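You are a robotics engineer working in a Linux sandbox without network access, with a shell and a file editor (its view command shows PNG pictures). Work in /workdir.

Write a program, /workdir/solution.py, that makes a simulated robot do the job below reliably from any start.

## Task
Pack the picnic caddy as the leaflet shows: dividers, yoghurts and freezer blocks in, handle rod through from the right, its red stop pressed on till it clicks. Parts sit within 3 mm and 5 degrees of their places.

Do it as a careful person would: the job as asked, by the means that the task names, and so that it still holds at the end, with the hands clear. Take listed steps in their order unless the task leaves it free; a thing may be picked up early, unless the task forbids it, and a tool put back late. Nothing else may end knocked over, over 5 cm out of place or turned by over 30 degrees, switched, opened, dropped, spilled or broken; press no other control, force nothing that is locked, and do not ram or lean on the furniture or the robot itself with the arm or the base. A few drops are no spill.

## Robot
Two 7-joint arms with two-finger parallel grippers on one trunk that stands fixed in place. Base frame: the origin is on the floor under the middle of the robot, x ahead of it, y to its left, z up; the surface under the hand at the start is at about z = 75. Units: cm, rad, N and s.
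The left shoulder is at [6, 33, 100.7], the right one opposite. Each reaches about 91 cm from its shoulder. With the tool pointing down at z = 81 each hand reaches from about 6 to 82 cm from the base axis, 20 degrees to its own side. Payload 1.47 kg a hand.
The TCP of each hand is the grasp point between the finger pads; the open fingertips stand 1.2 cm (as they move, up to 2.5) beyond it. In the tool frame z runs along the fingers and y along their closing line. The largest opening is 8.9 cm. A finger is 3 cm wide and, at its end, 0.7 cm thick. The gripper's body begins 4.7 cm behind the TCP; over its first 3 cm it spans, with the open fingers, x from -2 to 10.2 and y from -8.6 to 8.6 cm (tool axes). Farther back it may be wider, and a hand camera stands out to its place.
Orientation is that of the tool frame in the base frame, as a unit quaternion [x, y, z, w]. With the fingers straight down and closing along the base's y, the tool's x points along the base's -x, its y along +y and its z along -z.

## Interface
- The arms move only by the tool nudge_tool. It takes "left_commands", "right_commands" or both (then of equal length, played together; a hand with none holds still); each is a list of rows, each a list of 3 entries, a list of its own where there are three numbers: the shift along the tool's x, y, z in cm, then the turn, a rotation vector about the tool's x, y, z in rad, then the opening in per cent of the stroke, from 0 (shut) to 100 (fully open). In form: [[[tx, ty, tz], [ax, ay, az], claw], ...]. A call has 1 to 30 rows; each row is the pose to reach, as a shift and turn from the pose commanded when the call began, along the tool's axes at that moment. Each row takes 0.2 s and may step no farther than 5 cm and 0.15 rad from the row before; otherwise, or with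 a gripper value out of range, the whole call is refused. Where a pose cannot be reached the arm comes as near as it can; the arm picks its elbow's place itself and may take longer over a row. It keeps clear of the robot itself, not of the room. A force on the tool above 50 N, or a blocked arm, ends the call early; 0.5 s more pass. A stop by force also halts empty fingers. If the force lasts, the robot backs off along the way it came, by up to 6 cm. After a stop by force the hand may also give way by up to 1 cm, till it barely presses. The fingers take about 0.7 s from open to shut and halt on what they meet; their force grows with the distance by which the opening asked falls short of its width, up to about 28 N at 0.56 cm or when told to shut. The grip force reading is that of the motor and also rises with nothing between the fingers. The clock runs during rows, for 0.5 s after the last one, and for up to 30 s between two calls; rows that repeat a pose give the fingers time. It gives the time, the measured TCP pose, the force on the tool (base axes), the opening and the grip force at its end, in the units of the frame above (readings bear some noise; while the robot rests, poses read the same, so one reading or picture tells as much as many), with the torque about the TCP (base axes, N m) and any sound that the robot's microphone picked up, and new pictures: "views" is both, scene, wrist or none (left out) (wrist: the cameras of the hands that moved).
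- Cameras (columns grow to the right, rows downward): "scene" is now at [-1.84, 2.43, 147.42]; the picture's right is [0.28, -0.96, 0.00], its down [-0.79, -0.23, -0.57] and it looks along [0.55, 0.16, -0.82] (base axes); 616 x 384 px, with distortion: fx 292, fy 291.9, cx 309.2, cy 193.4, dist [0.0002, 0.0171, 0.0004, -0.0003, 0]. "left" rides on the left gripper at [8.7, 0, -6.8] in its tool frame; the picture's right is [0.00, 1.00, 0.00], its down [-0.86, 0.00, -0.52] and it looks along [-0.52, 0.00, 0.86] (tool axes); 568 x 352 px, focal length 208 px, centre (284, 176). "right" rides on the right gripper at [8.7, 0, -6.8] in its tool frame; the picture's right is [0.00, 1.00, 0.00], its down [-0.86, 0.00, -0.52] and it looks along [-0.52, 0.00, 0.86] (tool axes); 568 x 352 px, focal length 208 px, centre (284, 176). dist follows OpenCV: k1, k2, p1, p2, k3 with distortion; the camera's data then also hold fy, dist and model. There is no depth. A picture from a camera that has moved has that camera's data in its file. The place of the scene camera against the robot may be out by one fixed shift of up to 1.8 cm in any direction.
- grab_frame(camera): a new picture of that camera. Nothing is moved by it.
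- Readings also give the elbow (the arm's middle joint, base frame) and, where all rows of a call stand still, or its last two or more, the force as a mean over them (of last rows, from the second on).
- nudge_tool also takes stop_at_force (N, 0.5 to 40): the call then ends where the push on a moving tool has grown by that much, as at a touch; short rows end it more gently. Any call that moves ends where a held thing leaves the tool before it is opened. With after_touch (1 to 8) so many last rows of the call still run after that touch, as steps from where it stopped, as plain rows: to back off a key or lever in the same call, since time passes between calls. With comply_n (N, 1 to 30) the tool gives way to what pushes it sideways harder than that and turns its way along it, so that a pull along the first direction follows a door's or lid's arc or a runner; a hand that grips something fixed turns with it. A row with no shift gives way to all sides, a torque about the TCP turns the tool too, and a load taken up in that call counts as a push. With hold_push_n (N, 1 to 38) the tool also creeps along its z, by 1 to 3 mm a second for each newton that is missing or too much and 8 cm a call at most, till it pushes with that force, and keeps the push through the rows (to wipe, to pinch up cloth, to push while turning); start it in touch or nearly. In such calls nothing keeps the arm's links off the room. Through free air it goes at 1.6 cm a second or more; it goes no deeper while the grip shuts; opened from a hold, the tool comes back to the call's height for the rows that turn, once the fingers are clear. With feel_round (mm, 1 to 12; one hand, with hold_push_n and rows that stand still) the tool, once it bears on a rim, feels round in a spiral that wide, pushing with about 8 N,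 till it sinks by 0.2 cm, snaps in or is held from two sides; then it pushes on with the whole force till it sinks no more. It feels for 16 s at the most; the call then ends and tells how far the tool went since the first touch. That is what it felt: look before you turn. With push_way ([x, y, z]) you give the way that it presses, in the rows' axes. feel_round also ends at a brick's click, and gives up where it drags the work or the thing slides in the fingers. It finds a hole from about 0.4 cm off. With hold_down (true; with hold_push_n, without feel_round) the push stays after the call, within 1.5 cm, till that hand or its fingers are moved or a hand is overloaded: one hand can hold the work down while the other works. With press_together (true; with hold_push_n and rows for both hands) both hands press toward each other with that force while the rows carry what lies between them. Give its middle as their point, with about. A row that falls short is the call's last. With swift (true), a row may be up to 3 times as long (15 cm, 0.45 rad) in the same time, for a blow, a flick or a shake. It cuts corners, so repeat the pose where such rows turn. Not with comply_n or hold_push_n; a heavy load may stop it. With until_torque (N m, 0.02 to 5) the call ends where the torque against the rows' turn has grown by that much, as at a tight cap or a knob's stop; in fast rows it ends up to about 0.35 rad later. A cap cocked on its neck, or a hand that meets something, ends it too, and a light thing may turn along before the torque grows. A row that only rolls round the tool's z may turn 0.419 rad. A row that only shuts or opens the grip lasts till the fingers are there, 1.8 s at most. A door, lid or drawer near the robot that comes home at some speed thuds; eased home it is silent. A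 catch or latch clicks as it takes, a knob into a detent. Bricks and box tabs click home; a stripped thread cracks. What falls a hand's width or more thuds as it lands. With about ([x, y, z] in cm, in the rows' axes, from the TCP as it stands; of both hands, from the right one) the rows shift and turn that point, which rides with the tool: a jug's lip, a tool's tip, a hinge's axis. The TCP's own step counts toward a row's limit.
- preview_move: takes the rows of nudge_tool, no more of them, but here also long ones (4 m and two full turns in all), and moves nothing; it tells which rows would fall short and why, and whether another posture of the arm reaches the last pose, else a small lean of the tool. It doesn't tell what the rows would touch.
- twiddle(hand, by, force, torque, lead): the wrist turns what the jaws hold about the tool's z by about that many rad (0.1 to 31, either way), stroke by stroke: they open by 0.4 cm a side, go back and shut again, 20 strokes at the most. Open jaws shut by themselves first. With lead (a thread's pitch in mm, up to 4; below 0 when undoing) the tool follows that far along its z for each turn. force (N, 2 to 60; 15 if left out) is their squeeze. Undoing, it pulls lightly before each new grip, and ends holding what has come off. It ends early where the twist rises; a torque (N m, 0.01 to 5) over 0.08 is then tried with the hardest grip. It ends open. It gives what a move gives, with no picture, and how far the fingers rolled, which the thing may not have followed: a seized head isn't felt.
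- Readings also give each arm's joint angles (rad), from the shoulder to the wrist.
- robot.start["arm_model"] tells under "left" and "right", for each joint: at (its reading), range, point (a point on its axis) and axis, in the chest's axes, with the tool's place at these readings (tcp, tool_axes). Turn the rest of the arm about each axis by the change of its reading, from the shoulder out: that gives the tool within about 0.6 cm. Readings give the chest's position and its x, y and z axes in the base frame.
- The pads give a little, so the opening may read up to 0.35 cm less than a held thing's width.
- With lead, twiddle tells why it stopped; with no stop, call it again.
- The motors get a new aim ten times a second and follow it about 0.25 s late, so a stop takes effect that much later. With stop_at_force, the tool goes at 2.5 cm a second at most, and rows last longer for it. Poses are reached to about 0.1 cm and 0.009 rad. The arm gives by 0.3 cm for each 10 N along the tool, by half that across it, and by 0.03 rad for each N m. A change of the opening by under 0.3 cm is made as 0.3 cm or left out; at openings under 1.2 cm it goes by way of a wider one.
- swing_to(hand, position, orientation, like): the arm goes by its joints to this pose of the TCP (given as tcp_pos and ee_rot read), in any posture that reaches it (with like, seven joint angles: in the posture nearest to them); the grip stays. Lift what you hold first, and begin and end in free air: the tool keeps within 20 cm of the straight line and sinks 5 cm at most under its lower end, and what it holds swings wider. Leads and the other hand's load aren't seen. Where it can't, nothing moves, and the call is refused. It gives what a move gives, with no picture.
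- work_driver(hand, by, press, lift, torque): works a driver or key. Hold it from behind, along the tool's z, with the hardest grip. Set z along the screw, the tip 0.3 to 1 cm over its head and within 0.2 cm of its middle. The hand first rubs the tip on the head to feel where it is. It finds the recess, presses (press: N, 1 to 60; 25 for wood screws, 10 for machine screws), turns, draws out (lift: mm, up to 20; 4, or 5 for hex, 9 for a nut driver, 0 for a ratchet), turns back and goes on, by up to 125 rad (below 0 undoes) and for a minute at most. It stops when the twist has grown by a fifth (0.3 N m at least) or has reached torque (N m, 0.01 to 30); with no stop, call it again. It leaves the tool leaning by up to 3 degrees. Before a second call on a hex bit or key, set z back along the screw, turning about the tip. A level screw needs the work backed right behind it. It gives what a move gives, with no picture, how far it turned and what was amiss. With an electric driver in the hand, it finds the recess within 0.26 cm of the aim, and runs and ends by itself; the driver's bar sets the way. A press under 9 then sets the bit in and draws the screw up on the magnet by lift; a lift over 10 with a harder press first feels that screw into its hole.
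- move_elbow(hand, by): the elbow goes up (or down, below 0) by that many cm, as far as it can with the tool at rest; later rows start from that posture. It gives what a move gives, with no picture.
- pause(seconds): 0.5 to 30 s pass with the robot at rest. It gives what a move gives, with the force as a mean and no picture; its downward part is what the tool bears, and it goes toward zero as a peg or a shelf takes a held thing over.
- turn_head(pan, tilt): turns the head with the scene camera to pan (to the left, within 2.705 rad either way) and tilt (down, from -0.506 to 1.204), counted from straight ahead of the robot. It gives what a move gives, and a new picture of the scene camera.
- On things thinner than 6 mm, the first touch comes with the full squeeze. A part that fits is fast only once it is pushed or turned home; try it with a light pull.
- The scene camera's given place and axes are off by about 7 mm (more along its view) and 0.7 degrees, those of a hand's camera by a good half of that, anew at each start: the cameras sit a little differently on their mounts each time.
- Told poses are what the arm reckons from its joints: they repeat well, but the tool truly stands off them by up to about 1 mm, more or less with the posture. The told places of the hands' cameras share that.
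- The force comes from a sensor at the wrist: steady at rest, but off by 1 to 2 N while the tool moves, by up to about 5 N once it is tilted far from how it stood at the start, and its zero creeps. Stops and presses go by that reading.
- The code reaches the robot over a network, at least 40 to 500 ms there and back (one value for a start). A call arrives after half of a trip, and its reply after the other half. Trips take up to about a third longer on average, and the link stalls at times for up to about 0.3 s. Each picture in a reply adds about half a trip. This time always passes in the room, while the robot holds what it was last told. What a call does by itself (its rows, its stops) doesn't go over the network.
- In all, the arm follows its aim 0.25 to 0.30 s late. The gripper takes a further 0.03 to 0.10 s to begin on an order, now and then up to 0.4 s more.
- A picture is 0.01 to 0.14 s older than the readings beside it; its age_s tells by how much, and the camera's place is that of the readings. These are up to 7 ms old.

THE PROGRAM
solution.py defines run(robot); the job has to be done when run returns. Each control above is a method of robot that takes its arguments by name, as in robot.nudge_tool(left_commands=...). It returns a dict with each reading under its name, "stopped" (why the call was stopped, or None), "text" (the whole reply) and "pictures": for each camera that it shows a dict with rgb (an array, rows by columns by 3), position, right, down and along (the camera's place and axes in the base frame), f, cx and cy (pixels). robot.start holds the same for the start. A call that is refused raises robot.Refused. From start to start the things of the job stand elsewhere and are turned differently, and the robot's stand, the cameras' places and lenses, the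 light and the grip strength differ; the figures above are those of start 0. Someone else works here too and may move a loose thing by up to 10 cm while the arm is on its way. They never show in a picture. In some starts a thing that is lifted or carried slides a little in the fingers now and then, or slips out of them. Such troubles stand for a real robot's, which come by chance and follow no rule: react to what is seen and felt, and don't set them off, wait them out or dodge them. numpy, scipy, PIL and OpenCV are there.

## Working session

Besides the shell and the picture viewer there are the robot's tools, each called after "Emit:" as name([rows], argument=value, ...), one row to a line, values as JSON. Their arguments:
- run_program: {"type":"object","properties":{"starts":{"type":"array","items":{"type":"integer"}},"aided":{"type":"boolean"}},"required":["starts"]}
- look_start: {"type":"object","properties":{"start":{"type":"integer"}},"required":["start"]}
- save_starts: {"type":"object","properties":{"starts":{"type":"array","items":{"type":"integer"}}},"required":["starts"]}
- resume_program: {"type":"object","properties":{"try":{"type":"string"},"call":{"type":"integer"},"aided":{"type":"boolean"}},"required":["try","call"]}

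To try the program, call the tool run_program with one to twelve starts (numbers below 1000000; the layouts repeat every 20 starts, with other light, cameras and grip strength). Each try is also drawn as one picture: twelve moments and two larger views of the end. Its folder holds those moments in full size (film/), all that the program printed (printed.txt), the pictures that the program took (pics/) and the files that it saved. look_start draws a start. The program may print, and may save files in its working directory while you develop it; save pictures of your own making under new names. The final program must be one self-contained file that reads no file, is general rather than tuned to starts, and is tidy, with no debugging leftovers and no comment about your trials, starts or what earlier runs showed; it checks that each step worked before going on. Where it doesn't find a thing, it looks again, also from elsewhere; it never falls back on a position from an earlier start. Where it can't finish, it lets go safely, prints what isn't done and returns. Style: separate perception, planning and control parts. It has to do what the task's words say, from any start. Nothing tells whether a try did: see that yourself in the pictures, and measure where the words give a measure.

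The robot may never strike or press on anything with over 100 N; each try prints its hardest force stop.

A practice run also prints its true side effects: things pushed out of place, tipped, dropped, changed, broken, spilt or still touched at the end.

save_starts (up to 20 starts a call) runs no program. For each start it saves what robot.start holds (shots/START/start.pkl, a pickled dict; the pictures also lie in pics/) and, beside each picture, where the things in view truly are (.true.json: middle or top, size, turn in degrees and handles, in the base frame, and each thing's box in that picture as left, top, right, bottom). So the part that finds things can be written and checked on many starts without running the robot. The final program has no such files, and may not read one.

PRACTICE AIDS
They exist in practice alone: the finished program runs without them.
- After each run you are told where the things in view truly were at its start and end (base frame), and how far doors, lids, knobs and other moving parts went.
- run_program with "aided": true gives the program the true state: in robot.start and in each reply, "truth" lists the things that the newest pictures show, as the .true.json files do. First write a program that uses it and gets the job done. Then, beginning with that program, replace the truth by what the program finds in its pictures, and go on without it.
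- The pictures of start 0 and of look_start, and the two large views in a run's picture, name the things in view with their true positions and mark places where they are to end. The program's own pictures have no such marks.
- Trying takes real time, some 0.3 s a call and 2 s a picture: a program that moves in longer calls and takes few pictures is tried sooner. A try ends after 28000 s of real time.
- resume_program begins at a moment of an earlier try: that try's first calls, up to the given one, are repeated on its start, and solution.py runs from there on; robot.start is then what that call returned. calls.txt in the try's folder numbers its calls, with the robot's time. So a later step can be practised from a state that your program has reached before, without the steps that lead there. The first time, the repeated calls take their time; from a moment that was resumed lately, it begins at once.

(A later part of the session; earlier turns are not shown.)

Emit:
resume_program(try="038_start272", call=342, aided=true)

```text
start 272: the program ran to its end; ended at 1508 s after 312 calls; force stops 0; side effects: none; picture: runs/039_start272/film.png
truly, at the start (base frame, cm): wooden picnic caddy middle [55.0, 8.4, 82.8], turned -103.0 degrees; short divider middle [46.9, 46.0, 77.8], turned -90.0 degrees; short divider middle [46.9, 31.2, 77.8], turned -90.0 degrees; short divider middle [41.9, 46.0, 77.8], turned -90.0 degrees; long divider middle [51.7, 38.6, 77.8], turned -90.0 degrees; handle rod middle [36.5, 38.6, 77.0], turned -74.0 degrees; sealed grape yoghurt middle [47.3, -13.8, 80.3], turned -88.0 degrees; sealed grape yoghurt middle [47.6, -21.4, 80.3], turned -88.0 degrees; sealed grape yoghurt middle [47.8, -29.0, 80.3], turned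 -88.0 degrees; blue freezer block middle [48.1, -36.6, 80.2], turned -88.0 degrees; sealed orange yoghurt middle [38.1, -14.1, 80.3], turned -88.0 degrees; sealed orange yoghurt middle [38.4, -21.7, 80.3], turned -88.0 degrees; sealed orange yoghurt middle [38.6, -29.3, 80.3], turned -88.0 degrees; blue freezer block middle [38.9, -36.9, 80.2], turned -88.0 degrees; red end stop middle [41.5, 31.2, 76.3], turned -90.0 degrees; right caddy tray middle [43.1, -25.3, 75.6], turned -88.0 degrees
truly, at the end (base frame, cm): wooden picnic caddy middle [51.6, 8.4, 82.8], turned -90.0 degrees; short divider middle [51.6, 14.1, 78.1], turned 0.0 degrees; short divider middle [51.5, 2.7, 78.1], turned 180.0 degrees; short divider middle [51.6, 8.4, 78.1], turned 0.0 degrees; long divider middle [51.6, 8.4, 78.1], turned -90.0 degrees; handle rod middle [43.1, -25.6, 76.3], turned 93.0 degrees; sealed grape yoghurt middle [54.5, 17.0, 80.6], turned -91.0 degrees; sealed grape yoghurt middle [54.4, 5.6, 80.6], turned -91.0 degrees; sealed grape yoghurt middle [54.4, 0.0, 80.6], turned -91.0 degrees; blue freezer block middle [48.7, 5.7, 80.5], turned -90.0 degrees; sealed orange yoghurt middle [48.8, 16.9, 80.6], turned -95.0 degrees; sealed orange yoghurt middle [48.7, 11.4, 80.6], turned -92.0 degrees; sealed orange yoghurt middle [49.1, -0.5, 80.6], turned -68.0 degrees; blue freezer block middle [54.5, 11.3, 80.5], turned -91.0 degrees; red end stop middle [41.5, 31.3, 76.3], turned -90.0 degrees; left caddy tray middle [43.7, 38.7, 75.9], turned -90.0 degrees
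[5] thread the rod: the rod is not where it was
[111] thread the rod: no orange yoghurt was found
[215] thread the rod: the right hand fell short by 0.1 cm (stopped in row 5 (right hand): the held thing left the tool; the commanded po
['thread the rod', 'press the stop on', 'check the result']
```

```bash
cd /workdir && ls runs/039_start272 | head -20 && wc runs/039_start272/notes.txt && cut -c1-220 runs/039_start272/notes.txt | head -120
```

```text
calls.txt
film
film.png
log.txt
notes.txt
o0004.jpg
o0005.jpg
o0015.jpg
o0016.jpg
o0017.jpg
o0019.jpg
o0021.jpg
o0024.jpg
o0026.jpg
o0035.jpg
o0046.jpg
o0047.jpg
o0056.jpg
o0058.jpg
o0060.jpg
  115  2086 11629 runs/039_start272/notes.txt
0 0 STEP thread the rod
5 734   see l+r | rod@l s0.50 d0.00/0.0 err[ 0.6  -1.13  5.14] tilt 49
5 734 PRINT thread the rod: the rod is not where it was
5 734 RECOVER
10 754   feel left 5 False short [-0.03  0.11  0.11] [-0.4 -1.   3.4]
11 755   feel left 4 True short [-0.03  0.1   2.11] [ 0.  -0.6  0.9]
11 755   foot ro l 0.101 -0.059 tcp 0.099 -0.033
13 758 FORGET rod [36.44 38.69 76.97]
17 759   see s+l+r | caddy s0.99 d0.13/0.2 err[-0.1   0.04  0.09] tilt 0
17 759   see s+l+r | stop s1.00 d0.16/0.0 err[-0.14 -0.05  0.01] tilt 0
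26 779   see l+l+l+l | caddy s0.95 d0.05/0.1 err[-0.05  0.03  0.08] tilt 0
26 779   see l+l+l+l | stop s0.94 d0.10/0.0 err[-0.05 -0.03  0.01] tilt 0
26 779   plan rod 0.63 left [36.45 38.34 77.04] tool z [ 0. -0. -1.] grip [-1.35  0.   -4.5 ] yaw -90 open 3.05 0.0s
35 824   see l | rod s0.97 d0.07/0.1 err[-0.07 -0.03  0.04] tilt 90
37 827   feel left 7 False short [-0.02  0.02 -0.02] [-0.3 -0.3  0. ]
38 829   grip left rod asked 0 got 1.35 27.8
42 838 UNWIND right [-2.726, 0.4, 2.751, 2.192, -0.155, 1.326, -0.906]
43 841   unwound [-0.103, -0.367, 0.04, 2.194, 0.016, 1.314, -1.068]
47 848   see l+r | rod@l s0.90 d1.21/7.0 err[-0.02  0.01  0.07] tilt 83
49 853   feel right 7 False short [ 0.    0.06 -0.06] [0.3 0.  0.1]
50 854   grip right rod asked 0 got 1.35 27.9
62 878   see l+l+l+l | caddy s0.94 d0.04/0.1 err[-0.06  0.07  0.08] tilt 0
62 878   see l+l+l+l | orange yoghurt s0.94 d0.01/0.0 err[0.05 0.   0.04] tilt 0 | orange yoghurt s0.97 d0.02/0.0 err[0.03 0.08 0.03] tilt 0 | orange yoghurt s0.44 d0.00/0.0 err[-0.34  0.58  0.06] tilt 0 | grape yoghurt 
62 878 FORGET orange yoghurt [48.76  0.08 80.66]
66 892   feel right 5 False short [-0.   -0.02 -0.04] [ 0.3 -0.2 -0.1]
67 894   feel right 4 True short [ 0.04 -0.06  1.32] [-1.5  1.1  6.1]
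67 894   foot ro r 0.056 -0.191 tcp 0.056 -0.037
67 894   rest rod  [ 43.03 -25.57  76.35] [ 0.04 -1.   -0.01] 0.9
79 919   see l+l+l+l | caddy s0.93 d0.02/0.1 err[-0.04  0.08  0.07] tilt 0
79 919   see l+l+l+l | orange yoghurt s0.94 d0.01/0.0 err[0.07 0.01 0.05] tilt 0 | orange yoghurt s0.96 d0.01/0.1 err[0.05 0.08 0.04] tilt 0 | grape yoghurt s0.95 d0.01/0.0 err[-0.03  0.06  0.07] tilt 0 | grape yoghurt s
87 938   see l+l+l+l | caddy s0.93 d0.01/0.1 err[-0.04  0.08  0.06] tilt 0
87 938   see l+l+l+l | stop s0.96 d0.08/0.0 err[-0.03  0.14  0.03] tilt 0 | rod s0.98 d0.09/0.6 err[-0.09  0.05  0.05] tilt 91
95 961   see l+l+l+l | caddy s0.92 d0.02/0.1 err[-0.05  0.07  0.07] tilt 0
95 961   see l+l+l+l | stop s1.00 d0.06/0.0 err[-0.05  0.08  0.02] tilt 0
103 987   see l+l+l+l | caddy s0.94 d0.07/0.1 err[-0.07  0.01  0.05] tilt 0
103 987   see l+l+l+l | stop s0.96 d0.11/0.0 err[-0.06 -0.02  0.01] tilt 0
111 1010   see r+r+r+r | caddy s0.97 d0.14/0.0 err[-0.02  0.14  0.05] tilt 0
111 1010   see r+r+r+r | rod s0.97 d0.13/0.5 err[-0.07 -0.08  0.04] tilt 91
111 1010 PRINT thread the rod: no orange yoghurt was found
111 1010 RECOVER
114 1010   see s+l+r | caddy s0.97 d0.09/0.0 err[-0.09  0.08  0.05] tilt 0
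114 1010   see s+l+r | stop s0.96 d0.02/0.0 err[-0.07 -0.01  0.  ] tilt 0 | rod s0.99 d0.03/0.1 err[-0.05 -0.06  0.02] tilt 91
122 1034   see l+l+l+l | caddy s0.95 d0.04/0.1 err[-0.05  0.09  0.06] tilt 0
122 1034   see l+l+l+l | stop s1.00 d0.10/0.0 err[-0.05  0.08 -0.  ] tilt 0
131 1058   see l+l+l+l | caddy s0.95 d0.10/0.1 err[-0.05 -0.01  0.04] tilt 0
131 1058   see l+l+l+l | stop s0.97 d0.12/0.0 err[-0.06 -0.04 -0.01] tilt 0
139 1081   see r+r+r+r | caddy s1.00 d0.15/0.1 err[-0.04  0.14  0.04] tilt 0
139 1081   see r+r+r+r | rod s0.97 d0.02/0.2 err[-0.07 -0.06  0.02] tilt 91
139 1081   plan rod 0.98 right [ 43.13 -25.66  76.32] tool z [ 0.   -0.01 -1.  ] grip [-2.   0.   5.5] yaw 92 open 3.05 0.1s
145 1102   see r | rod s0.89 d0.07/0.2 err[-0.01 -0.01  0.01] tilt 91
147 1106   feel right 7 False short [ 0.11 -0.04  0.03] [ 0.3 -0.3  0. ]
148 1107   grip right rod asked 0 got 1.35 28.0
160 1134   see l+l+l+l | caddy s0.91 d0.05/0.1 err[-0.05  0.09  0.05] tilt 0
160 1134   see l+l+l+l | orange yoghurt s0.95 d0.01/0.0 err[0.06 0.02 0.03] tilt 0 | orange yoghurt s0.96 d0.02/0.0 err[0.03 0.08 0.01] tilt 0 | grape yoghurt s0.93 d0.01/0.0 err[-0.03  0.06  0.06] tilt 0 | grape yoghurt
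164 1150   feel right 5 False short [ 0.   -0.02 -0.01] [ 0.3 -0.2  0.1]
165 1152   feel right 4 True short [-0.04  0.07  1.16] [ 0.1 -0.3  0.6]
165 1152   foot ro r -0.075 0.052 tcp -0.073 0.033
165 1152   rest rod  [ 43.03 -25.57  76.35] [ 0.04 -1.   -0.01] 0.89
177 1177   see l+l+l+l | caddy s0.93 d0.02/0.1 err[-0.04  0.1   0.06] tilt 0
177 1177   see l+l+l+l | orange yoghurt s0.94 d0.01/0.0 err[0.07 0.03 0.05] tilt 0 | orange yoghurt s0.97 d0.01/0.0 err[0.05 0.09 0.03] tilt 0 | grape yoghurt s0.93 d0.01/0.0 err[-0.03  0.08  0.08] tilt 0 | grape yoghurt
185 1196   see l+l+l+l | caddy s0.91 d0.02/0.0 err[-0.05  0.08  0.06] tilt 0
185 1196   see l+l+l+l | stop s0.99 d0.04/0.0 err[-0.08  0.06  0.02] tilt 0
195 1224   see l+l+l+l | caddy s0.96 d0.07/0.1 err[-0.04  0.02  0.05] tilt 0
195 1224   see l+l+l+l | stop s0.98 d0.11/0.0 err[-0.06 -0.06  0.01] tilt 0
203 1242   see r+r+r+r | caddy s0.98 d0.12/0.1 err[-0.06  0.13  0.06] tilt 0
203 1242   see r+r+r+r | rod s0.97 d0.08/0.4 err[ 0.01 -0.14  0.04] tilt 91
203 1242 PRINT thread the rod: no orange yoghurt was found
203 1242 RECOVER
206 1242   see s+l+r | caddy s0.98 d0.06/0.1 err[-0.1   0.09  0.07] tilt 0
206 1242   see s+l+r | stop s0.96 d0.03/0.0 err[-0.07 -0.08  0.01] tilt 0 | rod s0.97 d0.05/0.3 err[-0.01 -0.09  0.02] tilt 91
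206 1242   plan rod 1.03 right [ 42.99 -25.59  76.32] tool z [ 0. -0. -1.] grip [-2.   0.   5.5] yaw 93 open 3.05 0.1s
211 1261   see r | rod s0.72 d0.14/0.2 err[0.05 0.04 0.02] tilt 91
213 1264   feel right 7 False short [ 0.07 -0.04 -0.  ] [ 0.  -0.3  0.2]
214 1266   grip right rod asked 0 got 1.35 28.2
215 1268    ! nudge_tool stopped in row 5 (right hand): the held thing left the tool; the commanded pose is now the measured one | heard: None
215 1268 PRINT thread the rod: the right hand fell short by 0.1 cm (stopped in row 5 (right hand): the held thing left the tool; the commanded pose is now the measured one)
215 1268 RECOVER
215 1268 FORGET rod [ 43.18 -25.44  78.84]
220 1271   see s+l+r | caddy s0.93 d0.04/0.3 err[-0.11  0.05  0.07] tilt 0
220 1271   see s+l+r | stop s0.99 d0.04/0.0 err[-0.09 -0.05  0.01] tilt 0
228 1287   see r+r+r+r | caddy s1.00 d0.11/0.2 err[-0.03  0.13  0.07] tilt 0
228 1287   see r+r+r+r
228 1287   rest rod  [ 43.21 -25.74  76.35] [ 0.05 -1.    0.02] 0.98
228 1287   plan rod 0.86 right [ 43.21 -25.74  76.35] tool z [ 0.   -0.02 -1.  ] grip [-2.   0.   5.5] yaw 93 open 3.05 0.1s
233 1324   see r | rod s0.87 d0.04/0.2 err[ 0.03 -0.01  0.05] tilt 91
235 1327   feel right 7 False short [-0.03 -0.02 -0.02] [ 0.1 -0.2  0. ]
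236 1329   grip right rod asked 0 got 1.35 28.3
248 1356   see l+l+l+l | caddy s0.93 d0.05/0.1 err[-0.03  0.08  0.07] tilt 0
248 1356   see l+l+l+l | orange yoghurt s0.95 d0.01/0.0 err[0.07 0.01 0.06] tilt 0 | orange yoghurt s0.98 d0.01/0.0 err[0.05 0.08 0.04] tilt 0 | grape yoghurt s0.92 d0.01/0.0 err[-0.03  0.06  0.1 ] tilt 0 | grape yoghurt
252 1371   feel right 5 False short [ 0.04 -0.06  0.01] [ 0.4 -0.2 -0.2]
253 1374   feel right 4 True short [ 0.05 -0.08  1.23] [ 0.1 -0.4 -0.2]
253 1374   foot ro r 0.088 -0.027 tcp 0.081 -0.054
253 1374   rest rod  [ 43.03 -25.57  76.35] [ 0.04 -1.   -0.01] 0.87
265 1398   see l+l+l+l | caddy s0.93 d0.03/0.1 err[-0.06  0.09  0.06] tilt 0
265 1398   see l+l+l+l | orange yoghurt s0.94 d0.01/0.0 err[0.04 0.01 0.06] tilt 0 | orange yoghurt s0.96 d0.01/0.0 err[0.02 0.08 0.04] tilt 0 | grape yoghurt s0.94 d0.01/0.0 err[-0.06  0.07  0.09] tilt 0 | grape yoghurt
265 1398 PRINT thread the rod: no orange yoghurt was found
265 1398 RECOVER
268 1398   see s+l+r | caddy s0.95 d0.03/0.0 err[-0.08  0.08  0.06] tilt 0
268 1398   see s+l+r | stop s0.99 d0.03/0.0 err[-0.07  0.08  0.04] tilt 0
268 1398   plan rod 1.06 right [ 43.03 -25.57  76.35] tool z [ 0.    0.01 -1.  ] grip [-2.   0.   5.5] yaw 92 open 3.05 0.1s
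275 1420   see r | rod s0.78 d0.12/0.2 err[ 0.04 -0.    0.07] tilt 91
277 1424   feel right 7 False short [0.01 0.02 0.01] [ 0.2 -0.3  0.2]
278 1425   grip right rod asked 0 got 1.35 27.6
290 1452   see l+l+l+l | caddy s0.91 d0.04/0.0 err[-0.05  0.1   0.07] tilt 0
290 1452   see l+l+l+l | orange yoghurt s0.95 d0.01/0.0 err[0.06 0.02 0.07] tilt 0 | orange yoghurt s0.97 d0.00/0.0 err[0.03 0.09 0.05] tilt 0 | grape yoghurt s0.93 d0.01/0.0 err[-0.05  0.08  0.1 ] tilt 0 | grape yoghurt
294 1467   feel right 5 False short [-0.07  0.02 -0.04] [ 0.3 -0.5 -0.2]
295 1470   feel right 4 True short [0.01 0.   0.96] [ 0.  -0.5  0.7]
295 1470   foot ro r -0.003 0.038 tcp -0.001 -0.006
295 1470   rest rod  [ 43.03 -25.57  76.35] [ 0.04 -1.   -0.01] 0.78
307 1495   see l+l+l+l | caddy s0.92 d0.03/0.1 err[-0.07  0.08  0.05] tilt 0
307 1495   see l+l+l+l | orange yoghurt s0.96 d0.02/0.0 err[0.03 0.01 0.06] tilt 0 | orange yoghurt s0.98 d0.01/0.0 err[0.01 0.07 0.04] tilt 0 | grape yoghurt s0.92 d0.01/0.0 err[-0.06  0.06  0.09] tilt 0 | grape yoghurt
307 1495 PRINT thread the rod: no orange yoghurt was found
307 1495 RECOVER
310 1495   see s+l+r | caddy s0.95 d0.03/0.0 err[-0.09  0.06  0.05] tilt 0
310 1495   see s+l+r | stop s1.00 d0.03/0.0 err[-0.08  0.05  0.05] tilt 0
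```

View /workdir/runs/039_start272/film.png

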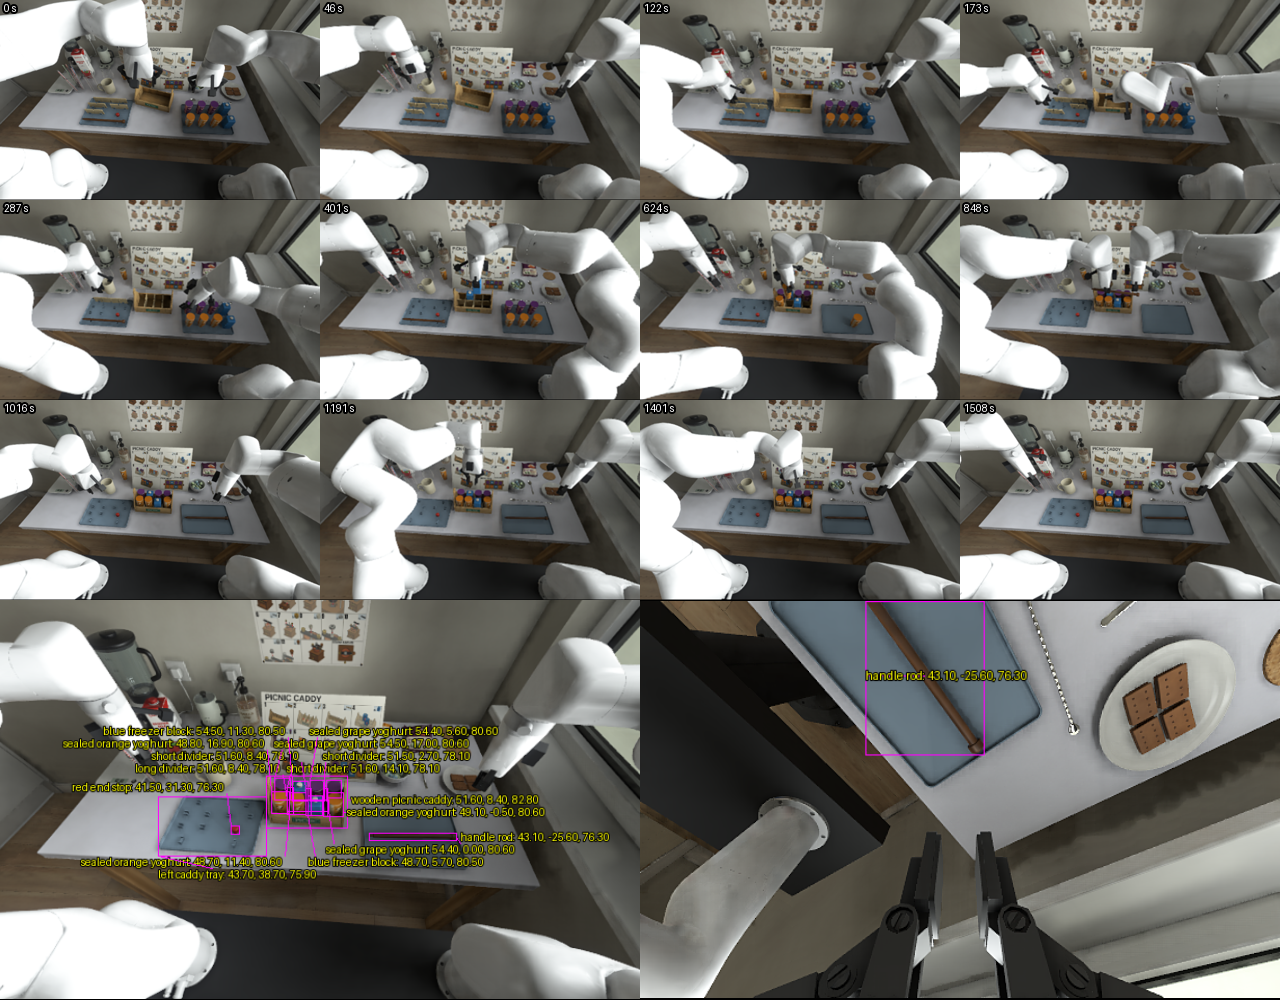

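```bash
cd /workdir && cat src/d_table.py
```

```text
# ======================================================================================
# Perception: the state of the table
# ======================================================================================

REACHABLE = ((22, -70), (72, 70))
TABLE_FRONT = 13
HELD = spreads(0.15, 0.1, 0.15, 0.6, 1.5, 0.6)
SEATED = spreads(0.04, 0.04, 0.02, 0.2, 0.2, 0.3)


def label_score(views, frame, bodies):
    """How much the front wall of a caddy at this pose looks like the label; 0.2 where it isn't seen."""
    points = apply(frame, box(np.linspace(-3.5, 3.5, 8), (-CADDY_HALF_WIDTH - 0.1,), np.linspace(2.3, 3.8, 4)))
    total, weight = 0.2 * 0.05, 0.05
    for view in views:
        pixels, inside = view.project(points)
        toward = view.camera[:3, 3] - points
        area = np.maximum(0, unit(toward) @ -frame[:3, 1] - 0.15) * 30 ** 2 / (toward ** 2).sum(1)
        area *= inside & ~hidden(view, points, bodies)
        total += np.mean(area * sample(view.likeness('label'), pixels[None])[0])
        weight += np.mean(area)
    return total / weight


def aim_roughly(view, bodies):
    """Turn a camera on its mount till known bodies fall on their colours."""
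    slides = np.stack(np.meshgrid(*[np.arange(-24, 25)] * 2), -1).reshape(-1, 1, 2)
    pixels = {body: view.project(apply(body.at(), filling(body.shape, 100)))[0] for body in bodies}
    scores = sum(sample(view.likeness(body.kind), pixels[body] + slides).mean(1) for body in bodies)
    across, down = slides[scores.argmax(), 0] / view.focal
    view.mount.error = view.mount.error @ pose(matrix=rotation((down, -across, 0)))


def misfit(kind, frame, place):
    """How far a pose is off a part's place, in units of the 3 mm and 5 degrees that are allowed."""
    offset = inverse(place) @ frame
    angle = angle_between(offset[:3, 2], Z)
    if 'divider' in kind or kind == 'freezer block':
        angle = np.hypot(angle, wrap(yaw_of(offset), 180 if 'divider' in kind else 90))
    return float(max(np.linalg.norm(offset[:3, 3]) / 0.3, angle / 5))


def slide(body, before):
    """How far either end of a body lies from where it was with another pose."""
    ends = [body.shape.low * Z, body.shape.high * Z]
    return float(np.abs(apply(before, ends) - apply(body.pose, ends)).max())


def in_grooves(kind, frame):
    """The place of a divider that stands so near to it that it has to be in those grooves; else None."""
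    return next((place for other, place in DIVIDERS
                 if other == kind and misfit(kind, frame, place) < 3 and abs(frame[2, 3] - place[2, 3]) < 0.3), None)


def play(body):
    """How far a body may be from where it is thought to be."""
    if body.carrier in HANDS:
        return HELD
    return SEATED if body.carrier and in_grooves(body.kind, body.pose) is not None else RESTING


class Table:
    """What the pictures have shown of the two trays, the caddy and the parts."""

    def __init__(self):
        self.mounts = {hand: Mount(spreads(0.4, 0.4, 0.5, 0.6, 0.6, 0.6)) for hand in HANDS}
        self.mounts['scene'] = Mount(spreads(1.2, 1.2, 1.2, 0.8, 0.8, 0.8))
        self.trays, self.caddy, self.parts = [], None, []
        self.known, self.clues, self.failed_grips = False, [], []

    @property
    def bodies(self):
        return [*self.trays, *filter(None, [self.caddy]), *self.parts]

    @property
    def frame(self):
        """On the table midway between the trays, with x toward the right one and y to the back."""
        left, right = (tray.pose[:3, 3] for tray in self.trays)
        return flat(*(left + right)[:2] / 2, TABLE_TOP, np.degrees(np.arctan2(*(right - left)[1::-1])))

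    @property
    def half_gap(self):
        return gap(*(tray.pose for tray in self.trays))[0] / 2 - SHAPES['tray'].high[0]

    def area(self, beyond, front, back):
        """Corners of the area that reaches so far beyond the trays' inner edges, and around their middles."""
        half = self.half_gap + beyond
        corners = apply(self.frame, box((-half, half), (-front, back), (0,)))[:, :2]
        return corners.min(0), corners.max(0)

    def obstacles(self, *apart_from):
        """The resting bodies, and the room kept for the leaflet and whatever else stands at the back."""
        fixtures = [Body('backdrop', self.frame), Body('clips', self.trays[0].pose)]
        return [body for body in self.bodies if body not in apart_from and not holder(body)] + fixtures

    def of_kind(self, kind):
        return [part for part in self.parts if part.kind == kind]

    def missing(self):
        return [kind for kind, count in COUNTS.items() if len(self.of_kind(kind)) < count]

    def packed(self):
        return [part for part in self.parts if part.carrier is self.caddy]

    def held_by(self, hand):
        return next((body for body in self.bodies if body.carrier == hand), None)

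    def seated(self, kind, place, limit):
        """The part of a kind that sits at a place in the caddy, within a limit of misfit."""
        return next((part for part in self.of_kind(kind)
                     if part.carrier is self.caddy and misfit(kind, part.pose, place) < limit), None)

    def spare(self, kind):
        """The parts of a kind that are neither held nor in one of their places."""
        placed = [self.seated(kind, place, 1 if 'divider' in kind else 4) for other, place in PLACES if other == kind]
        return [part for part in self.of_kind(kind) if part not in placed and not holder(part)]

    def rest(self, part, frame):
        """Note that a body rests at a pose in the base frame; in the caddy it moves with that."""
        if part is self.caddy:
            part.pose, part.carrier = flat(*frame[:2, 3], TABLE_TOP, yaw_of(frame)), None
            return
        local = inverse(self.caddy.pose) @ frame
        reach = CADDY_HALF_LENGTH + ROD_END * (local[2, 3] > 12)
        inside = (np.abs(local[:2, 3]) < [reach, CADDY_HALF_WIDTH]).all()
        place = in_grooves(part.kind, local)
        part.pose, part.carrier = (local if place is None else place, self.caddy) if inside else (frame, None)

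    def forget(self, part, tools):
        self.parts.remove(part)
        self.clues.append(part.at(tools)[:3, 3])

    def sketch(self, views):
        """Roughly place the trays, and the caddy between them."""
        frames = [frame for _, frame in candidates(Evidence('tray', views, []), REACHABLE, 6)]
        frames = frames[:1] + [frame for frame in frames if gap(frame, frames[0])[0] > 40][:1]
        if len(frames) < 2:
            raise Trouble('the two trays were not found')
        self.trays = [Body('tray', pose(frame[:3, 3], frame @ turn(Z, 180 * (frame[1, 0] > 0))))
                      for frame in sorted(frames, key=lambda frame: -frame[1, 3])]
        self.caddy = Body('caddy', self.spot_caddy(views))

    def spot_caddy(self, views):
        others = [part for part in self.parts if part.carrier is not self.caddy]
        found = candidates(Evidence('caddy', views, others), self.area(0, 8, 17), 1)
        if not found:
            raise Trouble('the caddy was not found')
        return found[0][1]

    def calibrate(self, views, scene):
        """From views all round: find everything, and with it how each camera sits on its mount."""
        mounts = [self.mounts[hand] for hand in HANDS]
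        self.parts = []
        self.sketch(views + [scene])
        fit(views, {body: RESTING for body in self.bodies}, [], mounts, (12, 8, 6, 4, 3, 2))
        for _ in range(2):
            self.add_missing(views)
            fit(views, {body: RESTING if stands(body.pose) else PROPPED for body in [self.caddy, *self.parts]},
                self.trays, mounts, (4, 3, 2, 1.5))
        if self.caddy.support < LEAST_SUPPORT:
            raise Trouble('the caddy was not seen clearly')
        aim_roughly(scene, self.bodies)
        fit([scene], {body: SEATED for body in self.bodies}, [], [scene.mount], (5, 4, 3, 2, 2))
        self.read_label(views + [scene])
        self.known = True

    def read_label(self, views):
        """Tell the empty caddy's front from its back."""
        self.caddy.pose = max((self.caddy.pose, self.caddy.pose @ turn(Z, 180)),
                              key=lambda frame: label_score(views, frame, self.bodies))

    def add_missing(self, views, fallen=False):
        """Find parts that are missing: those that rest in the usual way, and if asked those that have fallen."""
        corners = apply(self.caddy.pose, self.caddy.shape.skeleton)[:, :2]
        floors = [(self.area(37, TABLE_FRONT, 19), TABLE_TOP)]
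        floors += [((corners.min(0), corners.max(0)), TABLE_TOP + level) for level in (5.1, 10.1)]
        for kind in self.missing():
            count = COUNTS[kind] - len(self.of_kind(kind))
            for part in find(kind, views, self.area(37, TABLE_FRONT, 17), self.bodies, count, floors * fallen,
                             lambda body: near_by(views, body) and self.bears(body)):
                self.parts.append(part)
                self.rest(part, self.squared(part))

    def bears(self, body):
        """Whether a body would be on the table or on something else, rather than in the air."""
        points = apply(body.pose, body.shape.skeleton)
        gaps = [other.shape.depth(apply(inverse(other.at()), points)).min() for other in self.obstacles()]
        over_the_table = (inverse(self.frame) @ body.pose)[1, 3] > -TABLE_FRONT
        return over_the_table and min(points[:, 2].min() - TABLE_TOP, *gaps) < 0.9

    def squared(self, part):
        """A part's pose with a set spin: for a standing yoghurt or block nearest to the trays', for the rod x down."""
        if part.kind == 'rod':
            return spun(part.pose, -Z)
        if part.kind not in dict(ITEMS) or not stands(part.pose):
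            return part.pose
        off = yaw_of(part.pose) - yaw_of(self.trays[1].pose)
        return part.pose @ turn(Z, wrap(off, 90) - off if part.kind == 'freezer block' else -off)

    def confirm(self, views, *bodies):
        """Follow bodies that are about where they were thought to be; gives those that aren't.

        One that seems to have moved has to be seen more clearly.
        """
        free = {body: play(body) for body in bodies}
        if self.caddy in bodies:
            free = {**dict.fromkeys(self.packed(), SEATED), **free}
        before = {body: body.pose for body in free}
        fit(views, free, self.bodies, reaches=(4, 3, 2, 1.5))
        for body in bodies:
            boxed_in = body.carrier is self.caddy and body.kind != 'rod'
            if body.shown and body.support < AMPLE_SUPPORT and not boxed_in:
                others = [other for other in self.bodies if other is not body]
                try_around(views, body, before[body], others, play(body), 0.1)
        astray = [body for body in bodies if body.support < LEAST_SUPPORT + 0.2 * (gap(before[body], body.pose)[0] > 1)]
        for body in set(bodies) - set(astray):
            body.doubts = 0
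        for body in free:
            if body in astray or free[body] is SEATED:
                body.pose = before[body]
        return astray

    def track(self, views, *bodies):
        astray = self.confirm(views, *bodies)
        for body in astray:
            body.doubts += 1
        if astray:
            raise Trouble(f'the {astray[0].kind} is not where it was')

    def review(self, views, from_above=False):
        """Check all that the views show: follow the caddy wherever it went, forget parts that are gone.

        Items in their compartments are judged only from above, unless they are in doubt.
        """
        if self.confirm(views, self.caddy) and self.caddy.shown:
            frame = self.spot_caddy(views)
            self.caddy.pose = min((frame, frame @ turn(Z, 180)), key=lambda option: gap(option, self.caddy.pose)[1])
            self.confirm(views, self.caddy)
        for part in [part for part in self.parts if part.doubts and not part.carrier]:
            self.forget(part, None)
        settled = [] if from_above else [self.seated(kind, place, 4) for kind, place in ITEMS]
        resting = [part for part in self.parts if not holder(part) and near_by(views, part)
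                   and (part.doubts or play(part) is RESTING and part not in settled)]
        for part in self.confirm(views, *resting):
            if part.shown:
                self.forget(part, None)
```

```bash
cd /workdir && cat src/c_fit.py
```

```text
# ======================================================================================
# Perception: cameras and model fitting
# ======================================================================================

HANDS = ('left', 'right')
OPPONENT = np.array([[0.33, 0.34, 0.33], [0.8, -0.8, 0.0], [0.4, 0.4, -0.8]], 'f4')

# Hue and its tolerance, then the least and the greatest depth of colour, against the table's white.
TINTS = {
    'tray': (150, 30, 0.07, 0.28),
    'caddy': (-63, 9, 0.27, 0.75),
    'label': (-130, 30, 0.14, 1.0),
    'short divider': (-72, 10, 0.14, 0.40),
    'long divider': (-72, 10, 0.14, 0.40),
    'freezer block': (148, 16, 0.28, 2.0),
    'grape yoghurt': (24, 38, 0.14, 2.0),
    'orange yoghurt': (-59, 21, 0.22, 2.0),
    'rod': (-43, 12, 0.22, 0.65),
    'stop': (-6, 12, 0.5, 2.0),
}


class Mount:
    """What is known of one camera: the error of its told place, and its colour cast."""

    def __init__(self, spread):
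        self.error = np.eye(4)
        self.spread = np.array(spread, float)
        self.gains = np.ones(3, 'f4')


class View:
    """One picture, with the camera's pose and the state of both hands."""

    def __init__(self, name, picture, mount, tools, openings, elbows):
        self.name, self.mount, self.tools = name, mount, tools
        self.rgb = np.asarray(picture['rgb'])
        axes = np.array([picture[key] for key in ('right', 'down', 'along')], float).T
        self.told = pose(picture['position'], Rotation.from_matrix(axes).as_matrix())
        self.focal = np.array([picture['f'], picture.get('fy', picture['f'])], float)
        self.centre = np.array([picture['cx'], picture['cy']], float) - 0.5
        if picture.get('dist') is not None:
            lens = np.array([[self.focal[0], 0, self.centre[0]], [0, self.focal[1], self.centre[1]], [0, 0, 1]])
            self.rgb = cv2.undistort(self.rgb, lens, np.array(picture['dist'], float))
        self.size = np.array(self.rgb.shape[1::-1])
        self.colours = self.rgb.astype('f4') @ OPPONENT.T
        self.wobble, self.likenesses = np.eye(4), {}
        self.arms = [(arm_solids(tools[hand], openings[hand], elbows[hand], hand != name), tools[hand])
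                     for hand in HANDS]

    @property
    def camera(self):
        return self.told @ self.mount.error @ self.wobble

    def project(self, points):
        """Pixels of points in the base frame, and whether they fall inside the picture."""
        local = apply(inverse(self.camera), points)
        pixels = local[..., :2] / np.maximum(local[..., 2:], 0.1) * self.focal + self.centre
        inside = (local[..., 2] > 1) & ((pixels > 3) & (pixels < self.size - 4)).all(-1)
        return pixels, inside

    def rays(self, pixels):
        local = (np.asarray(pixels, float) - self.centre) / self.focal
        return np.concatenate([local, np.ones_like(local[..., :1])], -1) @ self.camera[:3, :3].T

    def likeness(self, kind):
        """How much each pixel has the colour of a kind of thing, from 0 to 1."""
        if kind not in self.likenesses:
            logs = np.log(cv2.GaussianBlur(self.rgb.astype('f4'), (0, 0), 0.7) * self.mount.gains + 12)
            red, blue = logs[..., 0] - logs[..., 1], logs[..., 2] - logs[..., 1]
            hue, tolerance, least, greatest = TINTS[kind]
            depth = np.hypot(red, blue)
            margins = ((tolerance - np.abs(wrap(np.degrees(np.arctan2(blue, red)) - hue))) / 6,
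                       (depth - least) / 0.05, (greatest - depth) / 0.1)
            self.likenesses[kind] = np.clip(np.minimum.reduce(margins) + 0.5, 0, 1)
        return self.likenesses[kind]

    def on_level(self, pixels, height):
        """Where the pixels' rays meet a horizontal plane."""
        rays, eye = self.rays(pixels), self.camera[:3, 3]
        return eye + rays * ((height - eye[2]) / np.minimum(rays[..., 2:], -1e-3))


class Body:
    """A thing with a pose: in the base frame, a hand's tool frame or another body's frame."""

    def __init__(self, kind, frame, carrier=None):
        self.kind, self.shape, self.pose, self.carrier = kind, SHAPES[kind], frame, carrier
        self.origin = frame
        self.support, self.tint, self.shown = 0.0, 0.0, False
        self.doubts, self.corrections = 0, 0

    def at(self, tools=None):
        """The pose in the base frame, with the hands at these poses."""
        if self.carrier in HANDS:
            return tools[self.carrier] @ self.pose
        return self.carrier.at(tools) @ self.pose if self.carrier else self.pose

    def stiffness(self, spread):
        """Inverse covariance in the body's axes, of a spread in its carrier's axes.

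        A held body turns about the pads, any other about its own origin. A round one keeps its spin.
        """
        pivot = PAD_MIDDLE if self.carrier in HANDS else self.pose[:3, 3]
        rates = adjoint(shift(*-pivot) @ self.pose) / spread[:, None]
        return rates.T @ rates + np.diag([0, 0, 0, 0, 0, 1e7 * bool(self.shape.profile)])


def sample(image, pixels, method=cv2.INTER_LINEAR):
    pixels = pixels.astype('f4')
    return cv2.remap(image, pixels[..., 0], pixels[..., 1], method)


def holder(body):
    """The hand that carries a body, if any."""
    return holder(body.carrier) if isinstance(body.carrier, Body) else body.carrier


def hidden(view, points, others, margin=0.08):
    """Which points in the base frame lie behind an arm or one of the bodies."""
    result = np.zeros(len(points), bool)
    eye = view.camera[:3, 3]
    for solids, frame in view.arms + [(body.shape, body.at(view.tools)) for body in others]:
        back = inverse(frame)
        local_eye, local = apply(back, eye), apply(back, points)
        near = ~result & solids.may_block(local_eye, local)
        if near.any():
            result[near] = solids.blocks(local_eye, local[near], margin)
    return result


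class Trace:
    """The edge points of a body that one view shows."""

    def __init__(self, view, body, others):
        self.view, self.body = view, body
        frame, eye = body.at(view.tools), view.camera[:3, 3]
        local_eye = apply(inverse(frame), eye)
        points, tangents = body.shape.edges(local_eye)
        keep = view.project(apply(frame, points))[1]
        keep[keep] = ~body.shape.blocks(local_eye, points[keep])
        points, tangents = points[keep], tangents[keep]
        rays = points - local_eye
        sideways = unit(np.cross(rays, tangents)) * np.linalg.norm(rays, axis=1)[:, None] / view.focal[0]
        keep = np.abs((unit(rays) * tangents).sum(1)) < 0.97
        for offset in (-2, 2):
            keep &= ~hidden(view, apply(frame, points + offset * sideways), others, 0.3)
        covered = [body.shape.blocks(local_eye, local_eye + 3 * (rays + offset * sideways), 0.0)
                   for offset in (-0.7, 0.7)]
        tangents = np.where((covered[1] & ~covered[0])[:, None], -tangents, tangents)
        self.points, self.tangents = points[keep], tangents[keep]
        self.outline = (covered[0] != covered[1])[keep]

    def place(self):
        """Camera-frame points, pixels and pixel normals, which point outward on the outline."""
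        view = self.view
        frame = inverse(view.camera) @ self.body.at(view.tools)
        local = apply(frame, self.points)
        normals = unit(np.cross(local, self.tangents @ frame[:3, :3].T)[:, :2])
        return local, local[:, :2] / local[:, 2:] * view.focal + view.centre, normals, frame

    def measure(self, reach):
        """Look along each normal for the edge; keep where it is and how distinct."""
        _, pixels, normals, _ = self.place()
        step = 0.5 if reach < 5 else 1.0
        offsets = np.arange(-np.ceil(reach / step) - 2, np.ceil(reach / step) + 3) * step
        along = normals[:, ::-1] * [1, -1]
        profile = 0
        for tap in (-1.2, 0, 1.2):
            at = ((pixels + tap * along)[:, None] + offsets[:, None] * normals[:, None]).astype('f4')
            profile = profile + cv2.remap(self.view.colours, at[..., 0], at[..., 1], cv2.INTER_CUBIC,
                                          borderMode=cv2.BORDER_REPLICATE) / 3
        slope = np.linalg.norm(profile[:, 2:] - profile[:, :-2], axis=2) / (2 * step)
        before, middle, after = slope[:, :-2], slope[:, 1:-1], slope[:, 2:]
        peaks = np.where((middle >= before) & (middle > after), middle, 0)
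        best = (peaks * np.exp(-0.5 * (offsets[2:-2] / (0.6 * reach)) ** 2)).argmax(1)
        a, b, c = (values[np.arange(len(best)), best] for values in (before, peaks, after))
        found = offsets[2:-2][best] + step * np.clip(0.5 * (a - c) / np.minimum(a - 2 * b + c, -1e-6), -0.5, 0.5)
        self.targets = pixels + found[:, None] * normals
        self.strength = b ** 2 / (b ** 2 + 8.0 ** 2)

    def linearise(self):
        """Residuals in pixels, and their rates for a small motion of the body and of the camera."""
        local, pixels, normals, frame = self.place()
        lateral = normals * self.view.focal / local[:, 2:]
        rate = np.c_[lateral, -(lateral * local[:, :2]).sum(1) / local[:, 2]]
        turned = rate @ frame[:3, :3]
        return (((self.targets - pixels) * normals).sum(1),
                np.c_[turned, np.cross(self.points, turned)], -np.c_[rate, np.cross(local, rate)])


def spreads(x, y, z, about_x, about_y, about_z):
    return np.array([x, y, z, *np.radians([about_x, about_y, about_z])])


VIEW_WOBBLE = spreads(0.05, 0.05, 0.05, 0.1, 0.1, 0.1)
LEAST_SUPPORT, AMPLE_SUPPORT = 0.55, 0.92


def fit(views, free, others=(), mounts=(), reaches=(4, 3, 2, 2, 1.5)):
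    """Move bodies, and camera mounts, till the bodies' edges lie on those in the views.

    free maps each body to how far it may be from its present pose, along and about its
    carrier's axes. Each body's support becomes the share of its outline that was found in place,
    or less where its colour is lacking.
    """
    slots = ([(body, 'pose', body.stiffness(spread)) for body, spread in free.items()]
             + [(mount, 'error', np.diag(mount.spread ** -2)) for mount in mounts]
             + [(view, 'wobble', np.diag(VIEW_WOBBLE ** -2)) for view in views])
    index = {id(owner): np.arange(6 * i, 6 * i + 6) for i, (owner, _, _) in enumerate(slots)}
    for view in views:
        view.wobble = np.eye(4)
    origins = [np.eye(4) if field == 'error' else getattr(owner, field) for owner, field, _ in slots]
    stiffness = block_diag(*[block for _, _, block in slots])
    everything = list(dict.fromkeys([*free, *others]))
    for reach in reaches:
        traces = [Trace(view, body, [other for other in everything if other is not body])
                  for view in views for body in free]
        traces = [trace for trace in traces if len(trace.points) > 3]
        for trace in traces:
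            trace.measure(reach)
        for scale in (0.6 * reach, 0.3 * reach, 0.25 * reach):
            strays = [inverse(origin) @ getattr(owner, field) for origin, (owner, field, _) in zip(origins, slots)]
            matrix = stiffness.copy()
            vector = -stiffness @ np.concatenate([np.r_[stray[:3, 3], rotvec(stray)] for stray in strays])
            for trace in traces:
                residual, by_body, by_camera = trace.linearise()
                weight = trace.strength * np.where(trace.outline, 1.0, 0.4) / (1 + (residual / scale) ** 2)
                terms = [(trace.body, by_body), (trace.view, by_camera), (trace.view.mount, by_camera),
                         (trace.body.carrier, by_body @ adjoint(inverse(trace.body.pose)))]
                columns = np.concatenate([index[id(owner)] for owner, _ in terms if id(owner) in index])
                rates = np.hstack([rate for owner, rate in terms if id(owner) in index])
                matrix[np.ix_(columns, columns)] += rates.T @ (weight[:, None] * rates)
                vector[columns] += rates.T @ (weight * residual)
            for (owner, field, _), step in zip(slots, np.linalg.solve(matrix, vector).reshape(-1, 6)):
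                setattr(owner, field, getattr(owner, field) @ pose(step[:3], rotation(step[3:])))
    for body in free:
        own = [trace for trace in traces if trace.body is body]
        body.tint, body.shown = tint(own), sum(trace.outline.sum() for trace in own) > 20
        body.support = support(own) * min(1.0, 0.4 + 4 * body.tint)
    return traces


def runs_lengthwise(shape, tangents):
    return np.abs(tangents[:, np.argmax(shape.high - shape.low)]) > 0.8


def tint(traces):
    """The share of the pixels just inside an outline that have the body's colour."""
    total, count = 0.0, 1e-6
    for trace in traces:
        _, pixels, normals, _ = trace.place()
        total += sample(trace.view.likeness(trace.body.kind), (pixels - 2 * normals)[None])[0] @ trace.outline
        count += trace.outline.sum()
    return float(total / count)


def support(traces):
    """The share of an outline that was found in place.

    Its ends count as much as its long sides, and each view about as much as any other.
    """
    total, weight = 0.0, 1e-6
    for trace in traces:
        hits = (np.abs(trace.linearise()[0]) < 1.0) & (trace.strength > 0.15)
        lengthwise = runs_lengthwise(trace.body.shape, trace.tangents)
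        for group in (hits[trace.outline & lengthwise], hits[trace.outline & ~lengthwise]):
            total += group.sum() / (len(group) + 15)
            weight += len(group) / (len(group) + 15)
    return float(total / weight)


def merit(body):
    """How well a fitted body's outline and colour agree with the views; standing on its head is less likely."""
    return body.support + 0.5 * body.tint - 0.05 * (body.pose[2, 2] < -0.9 and not holder(body))


def edge_maps(view, blur):
    """For each of eight directions, how distinct an edge across it lies within so many pixels."""
    colours = cv2.GaussianBlur(view.colours, (0, 0), 0.8)
    across, down = (cv2.Sobel(colours, -1, dx, 1 - dx, scale=0.125) for dx in (1, 0))
    whole = (across ** 2 + down ** 2).sum(2) + 1e-6
    maps = []
    for c, s, _ in ring(1, 0, 16)[:8]:
        share = ((c * across + s * down) ** 2).sum(2)
        maps.append(cv2.dilate((share / (share + 5.0 ** 2) * (share / whole) ** 3).astype('f4'),
                               np.ones((2 * blur + 1,) * 2)))
    return np.array(maps)


def scan(views, body, others, count=3):
    """The likeliest poses of a body that slid and turned a little: on the table, or between the pads."""
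    plane = shift(*PAD_MIDDLE) @ turn(X, 90) if body.carrier in HANDS else pose(body.pose[:3, 3])
    in_plane = inverse(plane) @ body.pose
    radius = np.linalg.norm(apply(in_plane, body.shape.skeleton)[:, :2], axis=1).max()
    spins = body.shape.profile and abs(in_plane[2, 2]) > 0.95
    angles = np.linspace(-24, 24, 2 * round(1.7 * radius) + 1) if not spins else [0.0]
    slides = np.stack(np.meshgrid(*[np.linspace(-2, 2, 21)] * 2, [0], indexing='ij'), -1).reshape(-1, 3)
    scores = np.zeros((len(angles), len(slides)))
    for view in views:
        trace, frame = Trace(view, body, others), body.at(view.tools) @ inverse(in_plane)
        if trace.outline.sum() < 10:
            continue
        maps = edge_maps(view, int(np.ceil(0.1 * view.focal[0] / gap(frame, view.camera)[0])))
        points, tangents = trace.points[trace.outline], trace.tangents[trace.outline]
        lengthwise = runs_lengthwise(body.shape, tangents)
        weights = 1 / (np.where(lengthwise, lengthwise.sum(), (~lengthwise).sum()) + 15)
        for row, angle in zip(scores, angles):
            turned = frame @ turn(Z, angle) @ in_plane
            ways = view.project(apply(turned, points + 0.1 * tangents))[0] - view.project(apply(turned, points))[0]
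            directions = np.round(np.arctan2(ways[:, 0], -ways[:, 1]) * 8 / np.pi).astype(int) % 8
            pixels, inside = view.project(apply(turned, points) + (slides @ frame[:3, :3].T)[:, None])
            columns, lines = np.moveaxis(np.where(inside[..., None], pixels.round(), 0).astype(int), -1, 0)
            row += (maps[directions, lines, columns] * inside) @ weights
    scores = scores.reshape(len(angles), 21, 21)
    peaks = np.argwhere(scores >= maximum_filter(scores, 5))
    return [plane @ shift(*slides[21 * i + j]) @ turn(Z, angles[k]) @ in_plane
            for k, i, j in sorted(peaks, key=lambda peak: -scores[tuple(peak)])[:count]]


def apparent_shift(views, body, frame):
    """By how many pixels a body would move in the views, at the most, if it had another pose."""
    change = inverse(body.pose) @ frame
    points = [body.shape.low * Z, body.shape.high * Z] if body.shape.profile else np.vstack(body.shape.corners)
    shifts = [0.0]
    for view in views:
        (a, inside), (b, _) = (view.project(apply(body.at(view.tools) @ t, points)) for t in (np.eye(4), change))
        shifts += list(np.linalg.norm(a - b, axis=1)[inside])
    return max(shifts)


def try_around(views, body, origin, others, spread, margin):
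    """Fit a body anew from the likeliest poses near one.

    A pose elsewhere has to look different, and better by a margin.
    """
    first = body.pose
    fits = [(merit(body) + margin, body.pose, body.support, body.tint)]
    body.pose = origin
    for body.pose in scan(views, body, others):
        fit(views, {body: spread}, others, reaches=(4, 3, 2, 1.5))
        same = np.less(gap(first, body.pose), (0.5, 3)).all()
        if body.shown and (same or apparent_shift(views, body, first) > 3):
            fits.append((merit(body) + margin * same, body.pose, body.support, body.tint))
    _, body.pose, body.support, body.tint = max(fits, key=lambda option: option[0])
    body.shown = True
```

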